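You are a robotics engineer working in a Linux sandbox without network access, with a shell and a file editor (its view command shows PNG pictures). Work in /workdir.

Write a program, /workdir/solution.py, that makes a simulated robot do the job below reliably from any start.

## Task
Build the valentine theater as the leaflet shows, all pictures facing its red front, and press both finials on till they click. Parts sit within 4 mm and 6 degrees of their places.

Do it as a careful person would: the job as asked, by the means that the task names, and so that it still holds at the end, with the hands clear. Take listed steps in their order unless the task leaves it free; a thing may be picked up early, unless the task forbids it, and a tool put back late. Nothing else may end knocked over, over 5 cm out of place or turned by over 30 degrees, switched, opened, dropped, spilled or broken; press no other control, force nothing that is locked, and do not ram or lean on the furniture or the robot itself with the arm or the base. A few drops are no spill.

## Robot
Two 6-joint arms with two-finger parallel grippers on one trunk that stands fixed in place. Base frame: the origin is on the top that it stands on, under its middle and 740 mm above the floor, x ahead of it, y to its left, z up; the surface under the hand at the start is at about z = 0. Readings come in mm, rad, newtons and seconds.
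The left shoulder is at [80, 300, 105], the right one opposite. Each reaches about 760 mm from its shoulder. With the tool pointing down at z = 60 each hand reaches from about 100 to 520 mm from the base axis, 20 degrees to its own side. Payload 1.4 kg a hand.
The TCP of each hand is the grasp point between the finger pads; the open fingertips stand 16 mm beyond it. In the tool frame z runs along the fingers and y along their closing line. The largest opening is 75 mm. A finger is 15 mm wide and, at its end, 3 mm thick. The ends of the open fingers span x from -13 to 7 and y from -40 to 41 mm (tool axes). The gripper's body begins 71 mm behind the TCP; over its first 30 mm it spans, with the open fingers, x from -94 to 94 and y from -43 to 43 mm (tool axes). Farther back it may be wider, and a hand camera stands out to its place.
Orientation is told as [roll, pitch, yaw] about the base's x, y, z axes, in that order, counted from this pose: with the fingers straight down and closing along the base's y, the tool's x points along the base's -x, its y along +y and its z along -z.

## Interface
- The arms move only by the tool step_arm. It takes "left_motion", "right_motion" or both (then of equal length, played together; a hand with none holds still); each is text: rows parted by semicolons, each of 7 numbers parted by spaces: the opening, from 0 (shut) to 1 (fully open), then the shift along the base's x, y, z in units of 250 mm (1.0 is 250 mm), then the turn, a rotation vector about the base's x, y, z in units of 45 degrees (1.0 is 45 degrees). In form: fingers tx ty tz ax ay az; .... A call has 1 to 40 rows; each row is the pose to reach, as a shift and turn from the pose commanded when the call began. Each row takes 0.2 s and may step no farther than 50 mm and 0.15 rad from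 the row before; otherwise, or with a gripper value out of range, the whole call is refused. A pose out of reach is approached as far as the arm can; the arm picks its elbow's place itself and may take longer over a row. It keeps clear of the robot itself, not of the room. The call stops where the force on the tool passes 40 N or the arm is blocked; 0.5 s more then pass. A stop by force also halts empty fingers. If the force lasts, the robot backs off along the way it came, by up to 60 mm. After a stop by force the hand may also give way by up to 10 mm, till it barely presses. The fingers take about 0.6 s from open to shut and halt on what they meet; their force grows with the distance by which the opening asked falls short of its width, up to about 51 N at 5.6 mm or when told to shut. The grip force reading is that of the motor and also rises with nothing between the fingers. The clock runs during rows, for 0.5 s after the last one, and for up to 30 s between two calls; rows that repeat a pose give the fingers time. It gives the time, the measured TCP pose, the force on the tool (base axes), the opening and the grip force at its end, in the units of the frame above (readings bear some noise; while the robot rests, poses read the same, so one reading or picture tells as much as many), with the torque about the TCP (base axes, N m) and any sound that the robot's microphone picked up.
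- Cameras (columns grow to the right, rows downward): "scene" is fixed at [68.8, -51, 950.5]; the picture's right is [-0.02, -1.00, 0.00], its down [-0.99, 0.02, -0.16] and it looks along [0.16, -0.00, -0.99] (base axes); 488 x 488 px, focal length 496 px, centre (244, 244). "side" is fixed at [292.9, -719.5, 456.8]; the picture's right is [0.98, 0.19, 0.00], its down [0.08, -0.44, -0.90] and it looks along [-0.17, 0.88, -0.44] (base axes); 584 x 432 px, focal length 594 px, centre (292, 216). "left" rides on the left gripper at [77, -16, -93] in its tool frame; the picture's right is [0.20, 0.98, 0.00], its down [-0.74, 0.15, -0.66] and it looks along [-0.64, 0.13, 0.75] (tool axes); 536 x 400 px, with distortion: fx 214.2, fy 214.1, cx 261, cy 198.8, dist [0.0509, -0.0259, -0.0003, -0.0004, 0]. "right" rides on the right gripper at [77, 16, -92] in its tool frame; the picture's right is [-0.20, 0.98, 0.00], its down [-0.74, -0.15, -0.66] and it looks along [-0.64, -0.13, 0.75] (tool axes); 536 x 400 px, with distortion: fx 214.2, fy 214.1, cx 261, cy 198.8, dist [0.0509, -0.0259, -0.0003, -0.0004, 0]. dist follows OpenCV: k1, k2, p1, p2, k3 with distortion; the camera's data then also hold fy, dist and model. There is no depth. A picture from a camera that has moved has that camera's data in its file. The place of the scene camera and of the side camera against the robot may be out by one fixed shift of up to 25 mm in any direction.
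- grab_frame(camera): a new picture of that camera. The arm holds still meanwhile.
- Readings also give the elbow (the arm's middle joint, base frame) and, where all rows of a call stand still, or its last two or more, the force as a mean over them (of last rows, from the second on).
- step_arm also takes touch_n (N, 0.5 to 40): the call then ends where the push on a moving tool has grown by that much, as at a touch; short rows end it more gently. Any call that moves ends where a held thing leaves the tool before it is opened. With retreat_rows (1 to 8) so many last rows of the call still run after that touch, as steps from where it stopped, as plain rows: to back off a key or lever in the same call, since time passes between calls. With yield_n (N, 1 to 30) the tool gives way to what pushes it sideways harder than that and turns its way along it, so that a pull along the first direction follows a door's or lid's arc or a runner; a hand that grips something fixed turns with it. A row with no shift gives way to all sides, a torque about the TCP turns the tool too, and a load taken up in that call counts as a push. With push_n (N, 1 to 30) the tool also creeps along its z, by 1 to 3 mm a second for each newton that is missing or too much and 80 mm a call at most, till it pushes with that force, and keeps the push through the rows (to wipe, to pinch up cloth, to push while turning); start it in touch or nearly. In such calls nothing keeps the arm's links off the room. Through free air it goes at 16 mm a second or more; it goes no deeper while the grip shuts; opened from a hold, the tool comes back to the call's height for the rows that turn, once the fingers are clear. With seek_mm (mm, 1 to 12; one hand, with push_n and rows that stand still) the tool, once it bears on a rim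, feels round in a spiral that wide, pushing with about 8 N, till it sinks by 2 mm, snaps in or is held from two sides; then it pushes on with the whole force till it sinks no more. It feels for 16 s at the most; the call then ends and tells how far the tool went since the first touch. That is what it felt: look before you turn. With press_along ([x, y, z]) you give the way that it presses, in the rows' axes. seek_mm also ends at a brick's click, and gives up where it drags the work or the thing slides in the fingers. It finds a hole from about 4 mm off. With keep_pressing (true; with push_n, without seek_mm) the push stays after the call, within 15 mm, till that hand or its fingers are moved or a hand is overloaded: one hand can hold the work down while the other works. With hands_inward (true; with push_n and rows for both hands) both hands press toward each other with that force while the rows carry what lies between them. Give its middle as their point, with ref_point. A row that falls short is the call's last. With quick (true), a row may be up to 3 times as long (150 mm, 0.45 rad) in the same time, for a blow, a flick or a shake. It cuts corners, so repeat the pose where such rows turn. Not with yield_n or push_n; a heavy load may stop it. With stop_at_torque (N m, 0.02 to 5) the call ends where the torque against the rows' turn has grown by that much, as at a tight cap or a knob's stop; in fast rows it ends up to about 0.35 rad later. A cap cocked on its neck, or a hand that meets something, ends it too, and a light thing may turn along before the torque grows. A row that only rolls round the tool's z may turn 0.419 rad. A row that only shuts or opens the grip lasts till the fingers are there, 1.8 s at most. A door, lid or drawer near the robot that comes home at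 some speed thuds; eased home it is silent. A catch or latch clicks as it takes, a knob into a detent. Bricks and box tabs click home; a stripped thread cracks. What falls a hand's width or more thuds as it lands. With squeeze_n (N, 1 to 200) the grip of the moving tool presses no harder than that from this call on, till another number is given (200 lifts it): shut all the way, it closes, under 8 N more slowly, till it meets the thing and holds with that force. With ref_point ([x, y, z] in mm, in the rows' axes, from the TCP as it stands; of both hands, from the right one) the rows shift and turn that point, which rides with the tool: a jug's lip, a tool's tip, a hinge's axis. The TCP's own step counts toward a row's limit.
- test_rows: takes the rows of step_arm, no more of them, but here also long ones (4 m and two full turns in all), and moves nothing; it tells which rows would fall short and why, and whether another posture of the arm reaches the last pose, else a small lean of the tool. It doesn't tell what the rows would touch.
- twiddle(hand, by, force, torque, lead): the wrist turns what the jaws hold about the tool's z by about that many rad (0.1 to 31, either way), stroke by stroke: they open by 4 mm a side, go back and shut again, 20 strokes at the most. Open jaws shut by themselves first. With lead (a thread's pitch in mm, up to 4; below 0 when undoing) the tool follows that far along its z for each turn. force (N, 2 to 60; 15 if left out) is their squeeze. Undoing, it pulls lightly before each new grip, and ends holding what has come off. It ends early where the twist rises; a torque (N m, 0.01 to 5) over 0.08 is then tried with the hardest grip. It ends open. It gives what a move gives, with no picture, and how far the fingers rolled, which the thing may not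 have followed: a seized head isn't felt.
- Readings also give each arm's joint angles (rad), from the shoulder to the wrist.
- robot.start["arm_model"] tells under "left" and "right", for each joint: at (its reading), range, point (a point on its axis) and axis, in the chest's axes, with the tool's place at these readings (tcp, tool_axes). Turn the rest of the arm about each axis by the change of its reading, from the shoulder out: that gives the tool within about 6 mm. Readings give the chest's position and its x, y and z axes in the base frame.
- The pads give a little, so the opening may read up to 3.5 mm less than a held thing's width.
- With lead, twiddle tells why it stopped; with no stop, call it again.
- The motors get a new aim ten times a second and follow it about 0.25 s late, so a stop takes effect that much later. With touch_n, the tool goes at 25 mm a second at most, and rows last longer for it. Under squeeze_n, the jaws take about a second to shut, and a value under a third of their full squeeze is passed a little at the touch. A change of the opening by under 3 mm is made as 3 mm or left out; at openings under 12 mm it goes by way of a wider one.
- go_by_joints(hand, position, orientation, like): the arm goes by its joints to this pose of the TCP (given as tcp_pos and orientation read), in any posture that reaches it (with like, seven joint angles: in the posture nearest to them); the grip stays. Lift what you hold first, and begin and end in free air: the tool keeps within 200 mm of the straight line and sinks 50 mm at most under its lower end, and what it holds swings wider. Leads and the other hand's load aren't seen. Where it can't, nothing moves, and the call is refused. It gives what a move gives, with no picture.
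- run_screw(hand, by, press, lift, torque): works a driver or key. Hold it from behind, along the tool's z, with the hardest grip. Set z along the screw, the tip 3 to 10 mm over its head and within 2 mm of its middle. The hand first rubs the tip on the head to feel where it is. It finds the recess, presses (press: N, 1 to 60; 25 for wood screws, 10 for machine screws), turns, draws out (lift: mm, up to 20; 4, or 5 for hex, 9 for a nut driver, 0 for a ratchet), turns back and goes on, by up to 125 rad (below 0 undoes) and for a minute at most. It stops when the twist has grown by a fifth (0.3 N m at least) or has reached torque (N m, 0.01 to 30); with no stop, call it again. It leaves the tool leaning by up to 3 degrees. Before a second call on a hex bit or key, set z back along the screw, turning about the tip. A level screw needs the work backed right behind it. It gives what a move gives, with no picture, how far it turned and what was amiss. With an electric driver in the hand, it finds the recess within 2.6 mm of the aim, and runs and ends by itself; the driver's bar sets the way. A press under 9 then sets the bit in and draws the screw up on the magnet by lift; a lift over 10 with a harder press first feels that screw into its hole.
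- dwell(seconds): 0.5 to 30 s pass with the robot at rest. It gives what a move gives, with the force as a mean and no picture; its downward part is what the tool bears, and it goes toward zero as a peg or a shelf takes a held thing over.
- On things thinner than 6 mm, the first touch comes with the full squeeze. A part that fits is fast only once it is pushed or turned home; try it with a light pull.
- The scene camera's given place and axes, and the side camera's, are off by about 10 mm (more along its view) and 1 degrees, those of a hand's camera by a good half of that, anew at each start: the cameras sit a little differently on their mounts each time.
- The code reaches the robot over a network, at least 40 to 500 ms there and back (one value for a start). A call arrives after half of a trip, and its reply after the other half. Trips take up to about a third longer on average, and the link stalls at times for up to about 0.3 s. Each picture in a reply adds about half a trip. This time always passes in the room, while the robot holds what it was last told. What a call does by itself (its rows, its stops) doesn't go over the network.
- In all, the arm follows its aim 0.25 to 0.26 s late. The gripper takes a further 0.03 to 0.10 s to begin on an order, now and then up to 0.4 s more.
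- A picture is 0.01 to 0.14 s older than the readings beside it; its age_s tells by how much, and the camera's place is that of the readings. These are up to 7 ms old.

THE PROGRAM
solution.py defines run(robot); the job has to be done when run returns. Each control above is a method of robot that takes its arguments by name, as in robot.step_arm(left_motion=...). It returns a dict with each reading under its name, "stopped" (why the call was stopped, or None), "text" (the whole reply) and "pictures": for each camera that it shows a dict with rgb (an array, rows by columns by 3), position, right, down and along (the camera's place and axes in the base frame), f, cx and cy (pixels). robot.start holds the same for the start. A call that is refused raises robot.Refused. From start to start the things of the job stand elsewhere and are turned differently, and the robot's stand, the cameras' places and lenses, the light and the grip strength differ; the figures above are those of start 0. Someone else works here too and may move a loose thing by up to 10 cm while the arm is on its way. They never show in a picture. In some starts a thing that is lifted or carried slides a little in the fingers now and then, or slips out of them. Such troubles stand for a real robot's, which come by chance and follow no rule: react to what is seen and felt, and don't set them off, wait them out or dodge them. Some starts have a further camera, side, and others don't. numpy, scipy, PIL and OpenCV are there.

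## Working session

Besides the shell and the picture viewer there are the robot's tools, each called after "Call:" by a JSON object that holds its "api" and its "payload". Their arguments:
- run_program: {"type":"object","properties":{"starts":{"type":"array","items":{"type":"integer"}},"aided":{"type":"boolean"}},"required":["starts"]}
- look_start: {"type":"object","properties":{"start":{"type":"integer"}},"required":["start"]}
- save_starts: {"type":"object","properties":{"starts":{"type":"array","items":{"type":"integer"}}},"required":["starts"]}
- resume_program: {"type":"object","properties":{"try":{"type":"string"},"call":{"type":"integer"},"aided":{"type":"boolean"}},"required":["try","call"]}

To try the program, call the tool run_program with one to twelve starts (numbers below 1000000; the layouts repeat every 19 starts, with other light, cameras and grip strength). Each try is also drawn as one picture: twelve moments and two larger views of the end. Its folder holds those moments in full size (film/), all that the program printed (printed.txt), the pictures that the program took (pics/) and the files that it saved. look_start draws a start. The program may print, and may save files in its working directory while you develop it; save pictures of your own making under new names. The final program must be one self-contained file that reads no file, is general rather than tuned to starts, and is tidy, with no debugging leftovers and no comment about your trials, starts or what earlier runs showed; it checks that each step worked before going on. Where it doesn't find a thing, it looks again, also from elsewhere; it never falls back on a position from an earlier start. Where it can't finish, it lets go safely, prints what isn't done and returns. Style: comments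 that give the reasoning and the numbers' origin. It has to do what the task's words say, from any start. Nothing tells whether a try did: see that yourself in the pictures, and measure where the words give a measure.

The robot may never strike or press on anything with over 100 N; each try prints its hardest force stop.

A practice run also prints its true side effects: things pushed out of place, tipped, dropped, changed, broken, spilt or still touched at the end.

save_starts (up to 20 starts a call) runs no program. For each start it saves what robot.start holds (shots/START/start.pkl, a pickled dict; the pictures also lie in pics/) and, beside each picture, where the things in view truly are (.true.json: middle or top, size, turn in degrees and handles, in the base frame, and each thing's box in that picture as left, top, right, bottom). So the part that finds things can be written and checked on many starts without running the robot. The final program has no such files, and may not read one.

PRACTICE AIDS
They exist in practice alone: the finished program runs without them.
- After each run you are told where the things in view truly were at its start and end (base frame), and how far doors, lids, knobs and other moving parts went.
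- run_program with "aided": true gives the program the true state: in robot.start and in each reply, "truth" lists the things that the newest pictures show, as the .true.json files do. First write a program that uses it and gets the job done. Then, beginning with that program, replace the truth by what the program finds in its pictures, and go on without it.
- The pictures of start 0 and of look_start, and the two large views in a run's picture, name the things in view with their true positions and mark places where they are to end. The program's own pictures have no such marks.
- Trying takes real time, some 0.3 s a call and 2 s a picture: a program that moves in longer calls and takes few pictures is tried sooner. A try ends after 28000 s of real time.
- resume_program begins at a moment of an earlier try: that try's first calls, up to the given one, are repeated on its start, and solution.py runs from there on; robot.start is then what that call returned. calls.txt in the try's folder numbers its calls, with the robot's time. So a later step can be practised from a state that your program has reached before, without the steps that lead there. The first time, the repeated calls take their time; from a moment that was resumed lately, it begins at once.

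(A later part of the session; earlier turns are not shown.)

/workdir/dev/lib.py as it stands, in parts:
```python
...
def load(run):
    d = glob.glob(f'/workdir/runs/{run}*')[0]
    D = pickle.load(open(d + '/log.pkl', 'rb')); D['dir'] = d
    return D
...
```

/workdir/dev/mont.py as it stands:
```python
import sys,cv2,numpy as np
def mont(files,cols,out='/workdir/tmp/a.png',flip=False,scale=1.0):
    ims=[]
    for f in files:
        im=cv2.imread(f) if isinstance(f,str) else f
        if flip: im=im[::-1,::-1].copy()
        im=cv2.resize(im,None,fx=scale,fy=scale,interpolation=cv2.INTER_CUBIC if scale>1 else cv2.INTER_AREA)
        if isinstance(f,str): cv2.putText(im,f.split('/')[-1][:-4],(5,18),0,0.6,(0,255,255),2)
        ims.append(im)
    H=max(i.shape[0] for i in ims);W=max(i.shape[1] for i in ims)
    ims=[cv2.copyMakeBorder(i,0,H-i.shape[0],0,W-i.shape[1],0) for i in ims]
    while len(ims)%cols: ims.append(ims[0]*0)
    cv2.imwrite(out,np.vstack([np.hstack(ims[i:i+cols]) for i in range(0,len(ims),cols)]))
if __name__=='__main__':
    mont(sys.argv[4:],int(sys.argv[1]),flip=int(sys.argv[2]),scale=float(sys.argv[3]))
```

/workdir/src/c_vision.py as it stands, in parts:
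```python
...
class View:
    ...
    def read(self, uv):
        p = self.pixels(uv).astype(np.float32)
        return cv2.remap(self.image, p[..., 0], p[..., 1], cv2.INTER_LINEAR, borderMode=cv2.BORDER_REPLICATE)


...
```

```bash
cd /workdir && cat src/d_arm.py src/f_space.py src/h_survey.py dev/harness.py dev/full.py dev/build.py dev/lib.py dev/t34.py
```

```text
# ---------------------------------------------------------------- an arm's geometry
# From robot.start["arm_model"].  Angles are counted as on the right arm, the fifth from its middle.

UPPER_ARM, FOREARM, CROOK, WRIST, TOOL = 264.0, 252.24, 0.2402, 73.9, np.array([43.9, 0.0, 166.5])
# The elbow is kept from straightening, where the robot's own solver gives up.
LIMITS = np.array([(-2.4, 2.4), (-1.2, 2.05), (0.48, 2.9), (-1.535, 1.535), (-1.535, 1.535), (-2.059, 2.059)])
# How far each joint gives (rad for each N m): in its motor, as found by pressing, and unread beyond its motor,
# as fitted to camera poses.
SERVO, FLEX = np.array([3, 3, 3, 70, 65, 70]) / 1000, np.array([0, 0.7, 1, 4.5, 12.5, 0]) / 1000
SIDE = dict(left=1, right=-1)
OTHER = dict(left='right', right='left')
FIRST_JOINT = {hand: shift(60, 300 * side, 105) for hand, side in SIDE.items()}  # in the robot's base frame


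def spin(axis, angles):
    R = np.zeros(np.shape(angles) + (3, 3))
    i, j = (axis + 1) % 3, (axis + 2) % 3
    R[..., axis, axis] = 1
    R[..., i, i] = R[..., j, j] = np.cos(angles)
    R[..., j, i], R[..., i, j] = np.sin(angles), -np.sin(angles)
    return R


class Links:
    """The places of an arm's joints for the angles q (one set, or a row of them); base is its first joint's pose."""

    def __init__(self, base, q):
        self.swing = base[:3, :3] @ spin(2, q[..., 0])
        self.upper = self.swing @ spin(1, q[..., 1])
        self.fore = self.swing @ spin(1, q[..., 1] + q[..., 2] - CROOK)
        self.last = self.swing @ spin(1, q[..., 1] + q[..., 2] + q[..., 3])
        self.R = self.last @ spin(0, q[..., 4]) @ spin(2, q[..., 5])
        self.shoulder = base[:3, 3] + 20 * self.swing[..., 0]
        self.elbow = self.shoulder + UPPER_ARM * self.upper[..., 2]
        self.wrist = self.elbow + FOREARM * self.fore[..., 2]
        self.knuckle = self.wrist + WRIST * self.last[..., 2]
        self.tcp = self.knuckle + self.R @ TOOL
        self.pivots = (base[:3, 3], self.shoulder, self.elbow, self.wrist, self.knuckle, self.knuckle)
        self.axes = (base[:3, 2], *[self.swing[..., 1]] * 3, self.last[..., 0], self.R[..., 2])

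    def tool(self):
        return pose(self.R, self.tcp)

    def jacobian(self):
        return np.r_[np.cross(self.axes, self.tcp - np.array(self.pivots)).T, np.array(self.axes).T]

    def sag(self):
        """How far each joint gives under the arm's weight, beyond what its motor reads (rad)."""
        kilos = np.array([1.3, 1.2, 0.45, 0.4, 0.7])
        middles = np.array([(self.shoulder + self.elbow) / 2, 0.45 * self.elbow + 0.55 * self.wrist,
                            (self.wrist + self.knuckle) / 2, self.knuckle + 15 * self.R[:, 2], self.knuckle + 75 * self.R[:, 2]])
        levers = [kilos[k:] @ (middles[k:] - self.pivots[k + 1]) for k in range(5)]
        torques = 0.00981 * (np.cross(levers, (0, 0, -1)) * self.axes[1:]).sum(1)
        return np.r_[0, torques] * FLEX


def solve(base, T):
    """The joint angles that put the tool at T.  Out of reach, the elbow comes out straight, beyond its limit."""
    T = inv(base) @ T
    x, y, z = T[:3, 3] - T[:3, :3] @ TOOL
    swing = math.atan2(y, x)
    R = spin(2, -swing) @ T[:3, :3]
    pitch = (math.atan2(R[0, 2], R[2, 2]) + math.pi / 2) % (2 * math.pi) - math.pi / 2
    out, up = math.hypot(x, y) - 20 - WRIST * math.sin(pitch), z - WRIST * math.cos(pitch)
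    bend = math.acos(min(1, max(-1, (out ** 2 + up ** 2 - UPPER_ARM ** 2 - FOREARM ** 2) / (2 * UPPER_ARM * FOREARM))))
    lean = math.atan2(out, up) - math.atan2(FOREARM * math.sin(bend), UPPER_ARM + FOREARM * math.cos(bend))
    return np.array([swing, lean, bend + CROOK, pitch - lean - bend - CROOK,
                     math.asin(min(1, max(-1, -R[1, 2]))), math.atan2(R[1, 0], R[1, 1])])


def leeway(q):
    """The least distance of any joint from its limits (rad)."""
    return float(np.minimum(q - LIMITS[:, 0], LIMITS[:, 1] - q).min())


LINK_BOXES = dict(upper=((-45, 45), (-45, 45), (-60, UPPER_ARM + 45)), fore=((-75, 35), (-42, 42), (-40, FOREARM + 40)),
                  last=((-85, 36), (-36, 36), (-36, WRIST + 36)))
LINK_SOLIDS = {link: [box(*ranges, None)] for link, ranges in LINK_BOXES.items()}

# ---------------------------------------------------------------- keeping clear

REACH = np.array([400, 400, 350, 220, 170, 100])  # about how many mm of the hand a radian of each joint moves


def hand_balls(hand, opening):
    """Balls (x, y, z, radius) that cover a hand, in its tool frame."""
    finger = np.c_[FINGER_CLOUD + (0, opening / 2, 0), np.zeros(len(FINGER_CLOUD))]
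    return np.r_[finger, finger * (1, -1, 1, 1), PALM_BALLS, [(80, -16 * SIDE[hand], -110, 27)]]


def hand_boxes(hand, opening):
    """Boxes that cover a hand, in its tool frame."""
    cuts = (15.5, 5, -5, -14, -23, -32, -42, -52, -62)
    back, outer = (np.interp(-np.array(cuts[1:]), -FINGER[:, 0], FINGER[:, k]) for k in (1, 4))
    y = -16 * SIDE[hand]
    return [((x, 7), (-w - opening / 2, w + opening / 2), (z1, z0)) for x, w, z0, z1 in zip(back, outer, cuts, cuts[1:])] + [
        ((-95, 8), (-48, 48), (-92, -59)), ((-95, -10), (-33, 33), (-205, -92)), ((-10, 60), (-25, 25), (-136, -104)),
        ((56, 104), (y - 24, y + 24), (-134, -86))]


class Blocks:
    """A set of boxes, each given as (pose, ranges)."""

    def __init__(self, boxes):
        ranges = np.array([ranges for _, ranges in boxes], float)
        self.axes = np.concatenate([T[:3, :3] for T, _ in boxes], 1).astype(np.float32)
        self.middles = (np.array([T[:3, 3] @ T[:3, :3] for T, _ in boxes]) + ranges.mean(2)).ravel().astype(np.float32)
        self.halves = (np.diff(ranges).ravel() / 2).astype(np.float32)

    def distance(self, points):
        """From each point to the nearest box."""
        out = np.maximum(np.abs(points.reshape(-1, 3).astype(np.float32) @ self.axes - self.middles) - self.halves, 0) ** 2
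        return np.sqrt((out[:, 0::3] + out[:, 1::3] + out[:, 2::3]).min(1)).reshape(points.shape[:-1])


class Space:
    """The room that one arm has, with this opening and with the load (points in the tool frame) in its hand.
    Things named in without are left out, and so is the other arm if it is named there."""

    def __init__(self, belief, hand, opening, load=None, without=(), more=()):
        self.belief, self.hand, self.base = belief, hand, belief.value[hand + ' base']
        self.balls = hand_balls(hand, opening)
        if load is not None:
            self.balls = np.r_[self.balls, np.c_[load, np.zeros(len(load))]]
        other = OTHER[hand]
        boxes = [(belief.pose(name), ranges) for name in belief.things() for ranges in SHAPES[name].boxes
                 if name not in without and belief.holder.get(name) != hand]
        boxes += [belief.mast, (belief.value[other + ' base'], ((-65, 65), (-65, 65), (-105, 50))), *more]
        if other not in without:
            links = belief.links(other)
            boxes += [(belief.tool(other), ranges) for ranges in hand_boxes(other, belief.opening[other])]
            boxes += [(pose(getattr(links, link), start), LINK_BOXES[link])
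                      for link, start in (('upper', links.shoulder), ('fore', links.elbow), ('last', links.wrist))]
        self.blocks = Blocks(boxes)
        self.own = Blocks([(np.eye(4), LINK_BOXES['upper'])]), Blocks([(self.base, ((-65, 65), (-65, 65), (-105, 50)))])

    def clearance(self, Q):
        """The least distance to anything, for each row of true joint angles."""
        L = Links(self.base, np.atleast_2d(Q))
        hand = L.tcp[:, None] + self.balls[:, :3] @ L.R.transpose(0, 2, 1)
        arm = np.stack([L.knuckle, L.knuckle - 55 * L.last[..., 0], (L.shoulder + L.elbow) / 2]
                       + [L.elbow + (L.wrist - L.elbow) * share for share in (0, 0.25, 0.5, 0.75, 1)], 1)
        near = np.minimum.reduce([self.blocks.distance(hand), self.own[1].distance(hand),
                                  self.own[0].distance((hand - L.shoulder[:, None]) @ L.upper)])
        return np.minimum((near - self.balls[:, 3]).min(1), self.blocks.distance(arm).min(1) - 48)

    def rating(self, tools):
        """How well the arm can take these tool poses: the least leeway of its joints, and the least clearance."""
        Q = np.array([solve(self.base, T) for T in tools])
        free = min(leeway(q - self.belief.value[self.hand + ' joints']) for q in Q)
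        return free, float(self.clearance(Q).min()) if free > 0 else 0.0

    def route(self, start, goal, margin):
        """Joint angles (as read) to go through from start to goal, or None.  Two trees grow toward each other.
        Near either end, where the hand is among things, it is enough not to come closer than it is there."""
        offset = self.belief.error(self.hand, goal) / 2 + self.belief.error(self.hand, start) / 2
        ends, rng = np.array([start, goal]), self.belief.rng
        least = 0.75 * self.clearance(ends + offset)

        def free(a, b):
            """How far from a to b the way is clear, as a share."""
            shares = np.linspace(0, 1, 2 + int(norm((b - a) * REACH) / 9))[1:]
            for k in range(0, len(shares), 12):
                Q = a + (b - a) * shares[k:k + 12, None]
                needed = np.minimum(margin, (least + 0.1 * np.linalg.norm((Q[:, None] - ends) * REACH, axis=2)).min(1))
                bad = np.flatnonzero(self.clearance(Q + offset) < needed)
                if len(bad):
                    return max(0, k + bad[0] - 1) / len(shares)
            return 1.0

        def grow(tree, toward):
            nearest = min(tree, key=lambda way: norm((way[-1] - toward) * REACH))
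            share = free(nearest[-1], toward)
            if share > 0:
                tree.append(nearest + [nearest[-1] + (toward - nearest[-1]) * share])
            return share

        trees = [[start]], [[goal]]
        way = [start, goal] if free(start, goal) == 1 else None
        for k in range(0 if way else 600):
            first, second = trees[k % 2], trees[1 - k % 2]
            near = first[rng.integers(len(first))][-1]
            if k % 3 == 0:  # upward is where there most often is room
                toward = solve(self.base, nudge(Links(self.base, near).tool(), np.r_[rng.normal((0, 0, 90), 40), rng.normal(0, 0.15, 3)]))
            else:
                toward = near + (second[0][0] - near) * rng.uniform(0, 0.6) + rng.normal(size=6) * rng.uniform(0.05, 0.5)
            if grow(first, np.clip(toward, LIMITS[:, 0] + 0.04, LIMITS[:, 1] - 0.04)) > 0 and grow(second, first[-1][-1]) == 1:
                way = trees[0][-1] + trees[1][-1][-2::-1]
                break
        if way is None:
            return None
        short = [way.pop(0)]
        while way:
            k = next(k for k in range(len(way) - 1, -1, -1) if k == 0 or free(short[-1], way[k]) == 1)
            short, way = short + [way[k]], way[k + 1:]
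        return short

# ---------------------------------------------------------------- finding the kit

def packed():
    """Where the kit's board holds each thing, with the doubt of that.  The holders leave the cards room to
    lean, and the walls room to shift; the roof and the finials are loose, and are searched for."""
    upright = spread((1.5, 1.5, 0.2), (0.3, 1.0, 0.5))
    kit = dict(board=(np.eye(4), spread(0, 0)), room=(np.eye(4), spread(0, 0)), leaflet=(LEAFLET, spread(0, 0)),
               stage=(np.eye(4), spread((1, 1, 0.1), (0.03, 0.03, 0.3))),
               wall_a=(shift(72, 150, BOARD_TOP), spread((1.5, 0.8, 0.2), (0.5, 0.2, 0.5))),
               wall_b=(shift(72, 230, BOARD_TOP), spread((1.5, 0.8, 0.2), (0.5, 0.2, 0.5))),
               cat=(shift(-100, -187.1, BOARD_TOP), upright), heart=(shift(-100, -262, BOARD_TOP), upright))
    for colour, x in RACK.items():
        kit[colour] = pose(ry(-1.5), (x, -195, BOARD_TOP)), spread((0.6, 1.5, 0.2), (0.2, 2.0, 0.3))
    return kit


def find_board(belief, start):
    """Lays the kit's model over the scene camera's first picture.  The stage's red front (33 x 164) tells
    roughly where it is; of several red patches the one is taken at which the rest of the kit fits, too."""
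    view = View('scene camera', start['pictures']['scene'])
    told, best = view.T, None
    for front in red_plates(view, STAGE_TOP, (33, 164), (40, 620), (-480, 480), 4):
        view.T = told
        for name, (T, cov) in packed().items():
            belief.set(name, T, cov)
        board = front @ shift(69, 0, 0)
        # Tilting this camera about the board changes its picture little, shifting it much.
        T = inv(board) @ told
        belief.set('scene camera', T, carry(T[:3, 3]) @ spread((5, 5, 20), (1.2, 1.2, 2.5)) @ carry(T[:3, 3]).T)
        fit = belief.see([view], names=['board', 'stage', 'wall_a', 'wall_b', *CARDS])['scene camera']
        if best is None or fit[0] > best[0]:
            best = fit[0], dict(belief.value), belief.cov.copy()
        if fit[0] > 0.45:
            break
    if best is None or best[0] < 0.25:
        raise Trouble('the theater kit is not in sight')
    _, belief.value, belief.cov = best
    # The camera's told tilt is off by about a degree, which is worse than knowing that the table is level.
    T = belief.value['scene camera']
    R = rz(heading(T @ inv(told)))
    origin = pose(R, (*(T[:3, 3] - R @ told[:3, 3])[:2], 0))
    foot, head = apply(origin, (-50, 0, 0)), T[:3, 3]
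    up = (head - foot) / norm(head - foot)
    belief.mast = pose(rot(np.cross((0, 0, 1), up)), foot), ((-50, 50), (-50, 50), (0, norm(head - foot)))
    # The figures below are the means and spreads of the arms' errors, as fitted to many camera poses.
    for hand in SIDE:
        belief.set(hand + ' base', origin @ FIRST_JOINT[hand] @ pose(rot((0, -0.02, 0)), (0, 0, -1.6)),
                   spread((16, 16, 2), (0.25, 0.3, 1.3)))
        belief.set(hand + ' joints', (0, 0.008, -0.004, 0, 0, 0.014), np.diag(np.array([0.001, 0.007, 0.007, 0.033, 0.02, 0.016]) ** 2))
        belief.set(hand + ' slack', np.zeros(6), SLACK)
        tool = pose(Rotation.from_euler('xyz', start[hand + '_orientation']).as_matrix() @ DOWN, start[hand + '_tcp_pos'])
        mount = inv(tool) @ View(hand, start['pictures'][hand]).T
        belief.set(hand + ' camera', shift(-3, 0, 4) @ mount, spread(7, 0.9))
    return origin
import pickle, time, zlib, base64, traceback
np.set_printoptions(precision=2, suppress=True, linewidth=200)
class Rec:
    """Logs every call; pictures are kept as PNG files by the runner, so only their data go into the log."""
    def __init__(s, robot):
        s._r = robot; s.start = robot.start; s.Refused = robot.Refused; s.log = []; s.n = 0; s.states = []; s.truth = {}; s.marks = {}
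        s.keep(robot.start)
    def keep(s, r):
        if r.get('truth'): s.truth = r['truth']
    def __getattr__(s, name):
        def call(**kw):
            r = getattr(s._r, name)(**kw); s.n += 1; s.keep(r)
            q = dict(r)
            if q.get('pictures'):
                q['pictures'] = {c: dict(p, rgb=cv2.imencode('.jpg', p['rgb'], [cv2.IMWRITE_JPEG_QUALITY, 97, cv2.IMWRITE_JPEG_SAMPLING_FACTOR, cv2.IMWRITE_JPEG_SAMPLING_FACTOR_444])[1]) for c, p in q['pictures'].items()}
            s.log.append((name, kw, q))
            for k in r:
                if 'out of reach' in k or 'sound' in k or 'heard' in k or (k == 'stopped' and r[k]): say('STOP' if k != 'heard' else 'heard', k, r[k])
            return r
        return call
REC = None
def dump(b): return dict(value=dict(b.value), cov=b.cov.astype(np.float32), span=dict(b.span), holder=dict(b.holder), angles=dict(b.angles), opening=dict(b.opening), play=dict(b.play), mast=getattr(b, 'mast', None))
_see = Belief.see
def see(self, views, unsure=(), names=None):
    before = dump(self); f = _see(self, views, unsure, names)
    if REC is not None and hasattr(self, 'mast'):
        REC.states.append(dict(n=REC.n, cams=[v.name for v in views], unsure=unsure, names=names, before=before, after=dict(self.value), fit=f))
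    return f
Belief.see = see
LINES = []
def say(*a):
    line = ' '.join(map(str, (f'[{REC.n + FIRST}]', *a))); LINES.append(line)
    if str(a[0]).split()[0] in ('END', 'TROUBLE', 'STOP', 'DONE'): print(line[:260])
def desc(g):
    z=g.T[:3,2]; return 'hd%d t%d at%s'%(round(math.atan2(-g.T[0,1],g.T[1,1])/DEG),round(math.acos(-z[2])/DEG),tuple(g.spot))
def tw(t): return np.r_[t[:3], t[3:] / DEG]
def logged(robot, main):
    global REC
    REC = Rec(robot)
    try: main(REC)
    except Exception: print(traceback.format_exc(limit=-3))
    finally:
        st = dict(robot.start); open('said.txt', 'w').write('\n'.join(LINES) + '\n')
        pickle.dump(dict(start=st, log=REC.log, states=REC.states, marks=REC.marks, first=FIRST), open('log.pkl', 'wb'))

FIRST = 0
CHECKPOINT = None
def plain(job):
    H = job.hands
    return dict(belief={k: v for k, v in job.belief.__dict__.items()},
                hands={k: v for k, v in H.__dict__.items() if k not in ('robot', 'belief', 'lenses', 'reply')},
                lenses={h: dict(v.__dict__, image=v.image.shape) for h, v in H.lenses.items()},
                job={k: v for k, v in job.__dict__.items() if k not in ('belief', 'hands', 'eyes')})
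def mark(job, label=''):
    REC.marks[REC.n + FIRST] = (label, zlib.compress(pickle.dumps(plain(job)))); say('mark', label)
def restore(robot):
    d = pickle.loads(zlib.decompress(base64.b64decode(CHECKPOINT)))
    job = Job.__new__(Job); job.belief = Belief(); job.belief.__dict__.update(d['belief'])
    H = job.hands = Hands.__new__(Hands); H.__dict__.update(d['hands']); H.robot = robot; H.belief = job.belief; H.reply = robot.start; H.lenses = {}
    for h, v in d['lenses'].items():
        H.lenses[h] = View.__new__(View); H.lenses[h].__dict__.update(v, image=np.zeros(v['image'], np.float32))
    job.eyes = Eyes(H); job.__dict__.update(d['job'])
    return job
def main(robot):
    if CHECKPOINT: J = restore(robot)
    else: J = Job(robot); J.prepare()
    try:
        for part in STEPS:
            if not J.build(part) and not part.startswith('finial'): raise Trouble('gave up ' + part)
            say('cpu', round(time.process_time()))
    except Trouble as t:
        say('END', t); mark(J, 'trouble')
        J.eyes.look('left', 'right'); J.clear_away(); J.eyes.look('scene'); return
    J.clear_away(); say('DONE', set(STEPS) - set(J.built))
def run(robot):
    logged(robot, main)
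import sys,glob,pickle,base64
def source(extra=()):
    return ''.join(open(f).read() for f in sorted(glob.glob('/workdir/src/[a-z]_*.py')))+''.join('\n\n'+open(f).read() for f in extra)
if __name__=='__main__':
    # build.py [files] [@run:call]  (the checkpoint at that call is embedded for resume_program)
    s=source([a for a in sys.argv[1:] if a[0]!='@'])
    for a in sys.argv[1:]:
        if a[0]=='@':
            run,n=a[1:].split(':'); D=pickle.load(open(glob.glob(f'/workdir/runs/{run}*')[0]+'/log.pkl','rb'))
            s+=f"\nFIRST = {n}\nCHECKPOINT = {base64.b64encode(D['marks'][int(n)][1])!r}\n"
    open('/workdir/solution.py','w').write(s)
import sys,pickle,time,json,glob,copy,os
sys.path.insert(0,'/workdir/dev')
for _f in sorted(glob.glob('/workdir/src/[a-z]_*.py')): exec(compile(open(_f).read(),_f,'exec'))
from mont import mont
np.set_printoptions(precision=2, suppress=True, linewidth=170)
def overlay(belief, view, names=None, s=2, crop=None):
    view.T = belief.pose(view.name)
    E = Edges(view, belief.bodies(view.name), names or belief.things(), spacing=5.0)
    im = cv2.resize(np.clip(view.image[:, :, ::-1] * 128, 0, 255).astype(np.uint8), None, fx=s, fy=s, interpolation=cv2.INTER_CUBIC)
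    if len(E.uv):
        E.match(3); d, m = E.pick(np.zeros(len(E.uv)), 1.5)
        for i, p in enumerate((view.pixels(E.uv) + 0.5) * s - 0.5):
            good = m[i] > 0.15 and abs(d[i]) < 1
            cv2.circle(im, tuple(int(v * 16) for v in p), 14, (0, 255, 0) if good else (0, 0, 255), -1, cv2.LINE_AA, 4)
    if crop is not None:
        c = (view.pixels(view.project(np.array(crop[0], float))[0]) * s).astype(int); r = int(crop[1] * s)
        im = cv2.getRectSubPix(im, (2 * r, 2 * r), (float(c[0]), float(c[1])))
    return im[::-1, ::-1].copy() if view.name.split()[0] in SIDE else im
def truth_board(k):
    t = {x['name']: x for x in json.load(open(glob.glob(f'/workdir/shots/{k}/pics/*scene.true.json')[0]))['things']}['theater board']
    return pose(rz(t['yaw'] + 90), t['centre'][:2] + [0])
class Dummy:
    def __init__(s, start): s.start = start
def load(run):
    d = glob.glob(f'/workdir/runs/{run}*')[0]
    D = pickle.load(open(d + '/log.pkl', 'rb')); D['dir'] = d
    return D
def picture(D, n):
    """view for call number n (1-based)"""
    name, kw, r = D['log'][n - 1]; c = kw['camera']; p = dict(r['pictures'][c]); p['rgb'] = cv2.imdecode(p['rgb'], 1)
    return View(c + ' camera', p)
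def state(D, s, after=True):
    b = Belief(); b.__dict__.update(copy.deepcopy(s['before'])); b.cov = b.cov.astype(float)
    if after: b.value = dict(s['after'])
    views = []
    for c in s['cams']:
        n = max(i + 1 for i in range(s['n']) if D['log'][i][0] == 'grab_frame' and D['log'][i][1]['camera'] + ' camera' == c)
        views.append(picture(D, n))
    for v in views: v.T = b.pose(v.name)
    return b, views
def job_at(D, n):
    import zlib, base64
    g = dict(globals()); exec(open('/workdir/dev/harness.py').read().split('FIRST = 0')[1], g)
    g.update(zlib=zlib, base64=base64, CHECKPOINT=base64.b64encode(D['marks'][n][1]))
    return g['restore'](Dummy({}))
exec(open('/workdir/dev/fin.py').read())
def find(b,v,part,middle,radius):
    colour,rests0,marks=LOOSE[part]; others={k:x for k,x in b.bodies(v.name).items() if k!=part}
    for radius,step in ((radius,np.clip(radius/70,1.5,2.2)),(18,0.8)):
        rests=[shift(*-middle,0)@grounded(part,shift(*middle,0)@r) for r in rests0]
        sc=cover(v,others,SHAPES[part].solids,colour,rests,middle,radius,step)
        (k,i,j),n=np.unravel_index(sc.argmax(),sc.shape),len(sc[0])//2
        middle=middle+step*np.array([i-n,j-n]); T=grounded(part,shift(*middle,0)@rests[k])
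    m=sc.reshape(len(sc),-1).max(1)
    other=m[1:].max() if k==0 else max(m[0],max(m[1+(k-1+d)%24] for d in range(8,17)))
    return T,sc.max(),other
if sys.argv[1]=='s':
    ims=[]
    for i in items('scene'):
        b,v=i['b'],i['v']
        for part in ('finial_a','finial_b'):
            T,s,o=find(b,v,part,np.array([-90.,-125]),150); c=apply(T,(0,0,17))
            t=min(i['truth'],key=lambda t:norm(t['at']-c)); b.put(part,T,spread(1,1))
            ok=(t['tilt']>45)==(T[2,2]<.5) and norm((t['at']-c)[:2])<4
            if not ok or s-o<0.1 or s<0.6: print(i['tag'],part,ok,round(s,2),round(o,2),t['tilt'],t['at']-c)
            if t['tilt']>45: ims.append(crop(v,t['at'],30,150,[(T,(0,0,255))],'%s %.2f %.2f'%(i['tag'],s,o)))
        T,s,o=find(b,v,'finial_a',np.array([-90.,-125]),320) if b.value.__setitem__('cat',b.value['cat']) else (0,0,0)
    mont(ims,9)
else:
    ims=[]
    for i in items('hand')[int(sys.argv[2])::2]:
        if i['tag'].startswith('27:5') and i['tag']<'27:57': continue
        b,v,part=i['b'],i['v'],i['part']; P=b.pose(part)
        T,s,o=find(b,v,part,apply(P,(0,0,17))[:2],25)
        ims.append(crop(v,apply(P,(0,0,17)),40,150,[(T,(0,0,255))],'%s %.2f %.2f'%(i['tag'],s,o)))
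    mont(ims,9,out='tmp/b.png')
```

```bash
cd /workdir && cat dev/t30.py dev/dry.py dev/show.py dev/raw.py dev/calls.py; ls runs | tail -14; tail -25 runs/013_start36/said.txt | cut -c1-220
```

```text
exec(open('/workdir/dev/lib.py').read())
from multiprocessing import Pool
D=load(sys.argv[1]); part=sys.argv[2]
def one(a):
    n,x,z,r=a
    s=[s for s in D['states'] if s['n']==n][0]
    b,vs=state(D,s,after=False)
    hand=b.holder[part]
    vs.sort(key=lambda v:v.name.startswith(hand))
    v0=b.value[part].copy()
    b.value[part]=shift(x,0,z)@shift(*PADS)@pose(ry(r))@shift(*-PADS)@v0
    b.loosen([part],spread((4,0.7,4),(1.5,4,1.5)))
    f=b.see(vs,[part])[part]
    M=shift(*-PADS)@b.value[part]@inv(v0)@shift(*PADS)
    g=gap(M,np.eye(4))
    return f,np.r_[g[:3],g[3:]/DEG], b.tool(hand)[:3,:3].T@[0,0,-1]
for n in map(int,sys.argv[3:]):
    with Pool(4) as P: R=P.map(one,[(n,x,z,r) for x in (-16,-8,0,8,16) for z in (-8,0,8,16) for r in (-12,0,12)])
    R.sort(key=lambda r:-(r[0][0]-0.25)*r[0][1])
    print(n,'down in tool',R[0][2])
    for r in R[:4]: print('  ',np.round(r[0],2),r[1])
exec(open('/workdir/dev/lib.py').read())
def setup(k):
    st=pickle.load(open(f'/workdir/shots/{k}/start.pkl','rb'))
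    J=Job(Dummy(st)); b=J.belief; J.origin=find_board(b,st); TB=truth_board(k)
    for h in SIDE: b.value[h+' base']=inv(TB)@FIRST_JOINT[h]@pose(rot((0,-0.02,0)),(0,0,-1.6))
    v=View('scene camera',st['pictures']['scene']); v.T=b.pose(v.name)
    for name,(colour,rests,middle,marks) in LOOSE.items():
        T,s=locate([v],b.bodies,SHAPES[name].solids,colour,rests,middle,170,3 if name=='roof' else 2); b.set(name,T,spread(1,1))
    return J
def say(*a): pass
def desc(g):
    z=g.T[:3,2]; return "hd%d t%d at%s s%d"%(round(math.atan2(-g.T[0,1],g.T[1,1])/DEG),round(math.acos(-z[2])/DEG),tuple(int(v) for v in g.spot),g.short)
def dry(J,parts=STEPS,verbose=True):
    b=J.belief; ok=True
    for part in parts:
        out=['  ',part,'lying' if b.pose(part)[2,2]<0.5 else '']; low=2
        if part in LOOSE: out+=[b.pose(part)[:2,3].round()]
        for stage in range(3):
          t=time.time(); place=seat_of(b,part); P=Planner(b,part,place)
          try:
            h,g,rest=P.plan(); gr=P.reach(h,g,b.pose(part)); low=min(low,gr)
            out+=[h,desc(g),'pick %.2f'%gr]
            if rest is None: gr=P.best_seat(h,g)[0]; low=min(low,gr); out+=['seat %.2f'%gr]; break
            low=0; out+=['rest %.2f'%P.reach(h,g,rest),rest[:2,3].round(),round(heading(rest)),'%.1fs ->'%(time.time()-t)]; b.value[part]=rest
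          except TypeError as e: out+=['FAIL',e]; low=0; ok=False; break
        if verbose or low<1.5: print(*out,'%.1fs'%(time.time()-t),flush=True)
        b.value[part]=place.poses()[0]
    return ok
if __name__=='__main__':
  for k in map(int,sys.argv[1:]):
    J=setup(k); print('start',k); dry(J,verbose=bool(os.environ.get('V')))
exec(open('/workdir/dev/lib.py').read())
# show.py run scale cols n1 n2 ... : overlays of the states whose call number is n
D=load(sys.argv[1]); ims=[]
for n in map(int,sys.argv[4:]):
    s=[s for s in D['states'] if s['n']+D.get('first',0)==n][int(os.environ.get('K',0))]
    b,vs=state(D,s)
    for v in vs:
        if v.name[0] not in os.environ.get('CAM','lr'): continue
        im=overlay(b,v,s=float(sys.argv[2])); cv2.putText(im,'%d %s %.2f'%(n,v.name,s['fit'][v.name][0]),(3,16),0,0.6,(0,255,255),2); ims.append(im)
mont(ims,int(sys.argv[3]))
exec(open('/workdir/dev/lib.py').read())
# raw.py run scale cols n... : plain pictures of these calls (or a range a-b)
D=load(sys.argv[1]); f=D.get('first',0); ims=[]
ns=[]
for a in sys.argv[4:]:
    ns+=range(int(a.split('-')[0]),int(a.split('-')[-1])+1)
for n in ns:
    name,kw,r=D['log'][n-f-1]
    if name!='grab_frame' or kw['camera'][0] not in os.environ.get('CAM','lrs'): continue
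    im=cv2.imdecode(r['pictures'][kw['camera']]['rgb'],1)[:,:,::-1]
    if kw['camera']!='scene': im=im[::-1,::-1]
    im=cv2.resize(np.ascontiguousarray(im),None,fx=float(sys.argv[2]),fy=float(sys.argv[2]),interpolation=cv2.INTER_CUBIC)
    cv2.putText(im,'%d %s'%(n,kw['camera']),(3,16),0,0.6,(0,255,255),2); ims.append(im)
mont(ims,int(sys.argv[3]))
exec(open('/workdir/dev/lib.py').read())
D=load(sys.argv[1]); f=D.get('first',0)
ns=[]
for a in sys.argv[2:]: ns+=range(int(a.split('-')[0]),int(a.split('-')[-1])+1)
for n in ns:
    name,kw,r=D['log'][n-f-1]
    if name=='grab_frame': print(n,'look',kw['camera']); continue
    h='left' if 'left_motion' in kw else 'right'
    print(n,h,kw[h+'_motion'].count(';')+1,'t',round(r['time'],1),np.array(r[h+'_tcp_pos']),np.round(np.array(r[h+'_orientation'])/DEG),'w',r[h+'_gripper_width'],r[h+'_grasp_force'],'F',r[h+'_ft_force'],r[h+'_torque'],[(k,r[k]) for k in r if k not in D['start'] and k!='text' and 'mean' not in k and 'allow' not in k], r['stopped'] or '')
012_start2
012_start9
013_start20
013_start23
013_start24
013_start25
013_start26
013_start27
013_start29
013_start30
013_start31
013_start33
013_start34
013_start36
[2005] cpu 281
[2008] mark curtain
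[2008] PLAN curtain right hd90 t37 at(0, 0, 98) 0 False None
[2010] approach curtain [ 0.47 77.  ] [-0.18  0.04  0.   -0.   -0.   -0.07]
[2014] approach curtain [ 0.52 87.  ] [-0.16  0.04  0.   -0.   -0.01 -0.05]
[2018] width 2.0 54.9 [0.2, 0.6, 0.2] [-0.36 -0.25 -0.51  0.23 -0.22  0.19]
[2020] lifted 26 [ 0.6 99. ] [ 0.29 -0.04 -0.44 -0.05  0.19 -0.03] 2.0
[2020] bring 1.84 0
[2022] mark curtain over
[2025] hover [-0.  0. -0.] [  0.58 198.  ] moved [-0.25  0.    0.24 -0.   -0.07  0.1 ] off [  0.42  -0.91 116.19  -0.4    0.03  -0.11]
[2028]    at [ -0.32  -0.09 109.92   0.05   0.08   0.03]
[2035] feel [(107.0, 2.0), (106.1, 1.7), (104.6, 1.9), (103.7, 0.2), (103.0, 1.7), (102.0, 0.8)] max 2.0 [  0.75   0.44 102.     0.14  -0.04  -0.09]
[2051] feel [(8.0, 0.6), (4.8, 0.8), (2.3, 0.3), (0.8, 0.6), (0.6, -0.6), (-0.7, 3.4)] max 3.4 [-0.31  0.85 -0.66  0.2   0.02 -0.08]
[2056] left curtain [ 0.63 74.  ] [ 0.24 -0.07 -0.02 -0.09  0.08  0.2 ]
[2056] cpu 286
[2059] mark roof
[2059] PLAN roof right hd90 t34 at(0, 0, 20) 0 False None
[2061] approach roof [  0.64 158.  ] [-0.11  0.09  0.    0.01 -0.01  0.02]
[2067] approach roof [  0.66 188.  ] [-0.05  0.08 -0.01  0.01 -0.01 -0.1 ]
[2070] width 17.3 54.5 [-1.0, -1.2, 1.0] [ 0.24  0.06  0.11 -0.07 -0.13  0.01]
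[2072] lifted 10 [  0.56 214.  ] [ 1.08  0.04 -0.17  0.07 -0.16  0.34] 17.3
[2072] bring 2 0
[2073] STOP stopped stopped in row 6 (right hand): the held thing left the tool; the commanded pose is now the measured one
[2073] END the roof slipped out of the fingers
[2073] mark trouble
```

```bash
cd /workdir && python3 - <<'E'
exec(open('/workdir/dev/lib.py').read())
D=load('013_start36'); print(len(D['log']))
E
python3 dev/calls.py 013_start36 2070-2078 | cut -c1-250; python3 dev/raw.py 013_start36 1.3 2 2072-2079; ls runs/013_start36; grep -i roof runs/013_start36/*.txt | grep -v said | head
```

```text
2078
2070 right 3 t 2319.6 [245.5 239.7  45.5] [  6. -37.  83.] w 17.3 54.5 F [-1.0, -1.2, 1.0] [0.05, -0.02, -0.02] [] 
2071 right 2 t 2320.7 [246.2 239.   53.6] [  6. -37.  83.] w 17.3 55.1 F [0.2, -2.0, -1.4] [0.06, 0.01, -0.01] [] 
2072 look right
2073 right 25 t 2323.3 [257.4 228.3 136.4] [  1. -41.  86.] w 0.0 37.2 F [-1.9, -2.1, -1.5] [0.05, 0.03, -0.04] [('stopped in row 6 (right hand)', 'the held thing left the tool; the commanded pose is now the measured one')] stopped in row 6 (right ha
2074 look left
2075 look right
2076 right 40 t 2332.6 [ 323.3 -467.1  286.6] [  5. -42. -30.] w 0.0 37.8 F [1.3, -1.0, 1.7] [0.0, 0.01, 0.0] [] 
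2077 right 3 t 2333.8 [ 315.3 -472.1  287.2] [  5. -42. -32.] w 0.0 37.1 F [-0.1, -0.9, 0.9] [-0.01, -0.01, 0.01] [] 
2078 look scene
calls.txt
film
film.png
log.pkl
pics
printed.txt
said.txt
solution.py
runs/013_start36/printed.txt:[2073] END the roof slipped out of the fingersTraceback (most recent call last):
  File "/workdir/dev/raw.py", line 8, in <module>
    name,kw,r=D['log'][n-f-1]
              ~~~~~~~~^^^^^^^
IndexError: list index out of range
```

View /workdir/tmp/a.png

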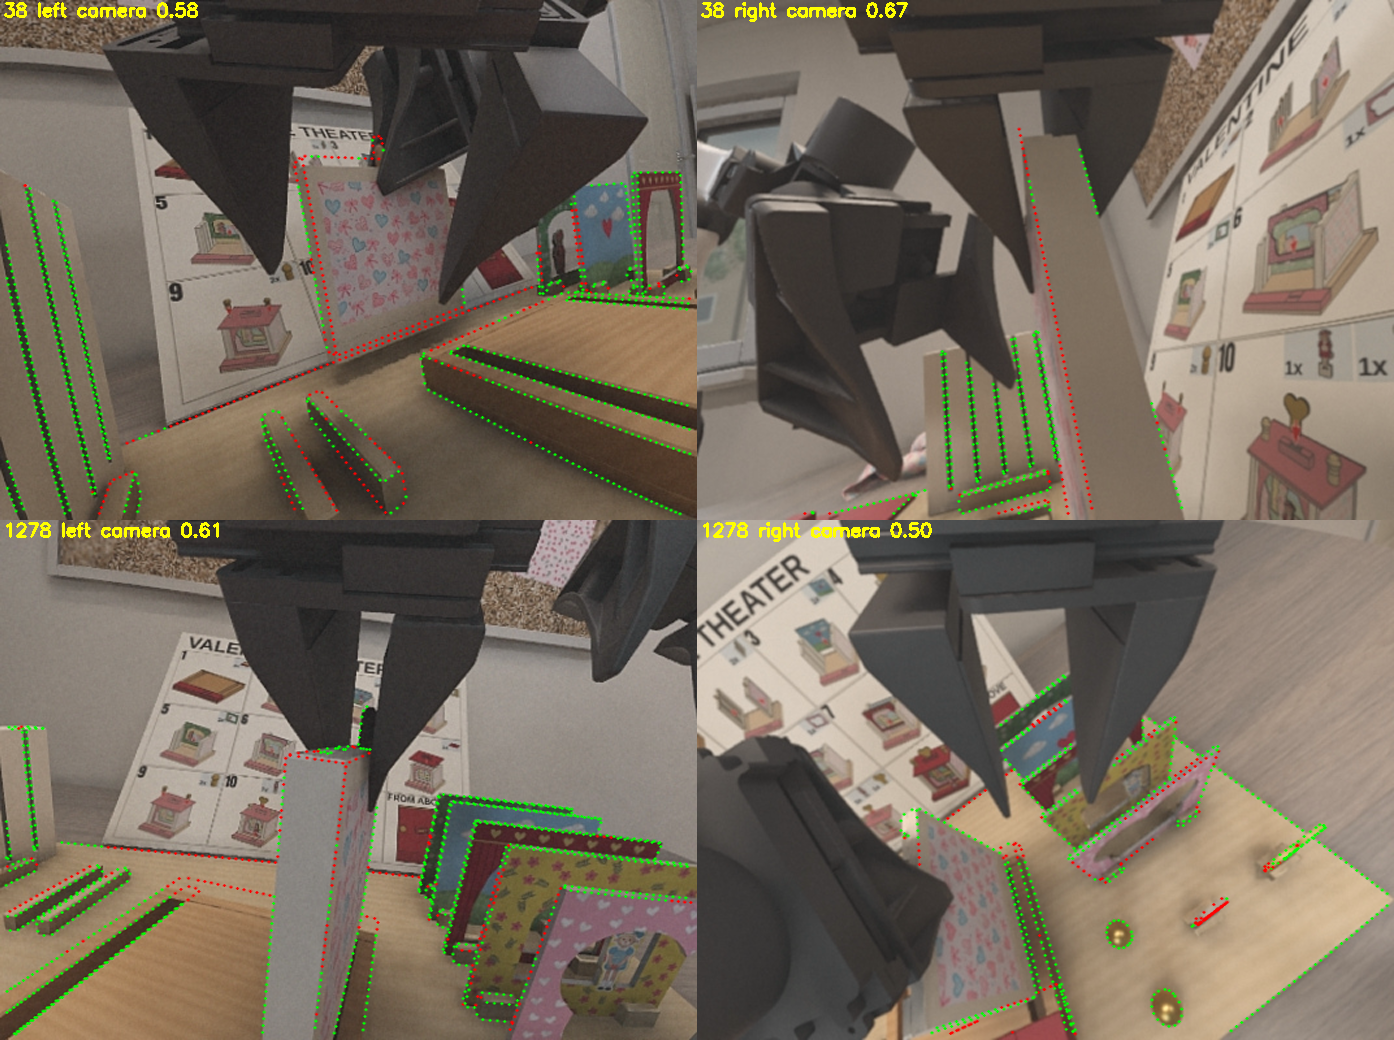

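```bash
cd /workdir && python3 dev/raw.py 013_start36 1.1 2 2072-2078
```

```text
(no output)
```

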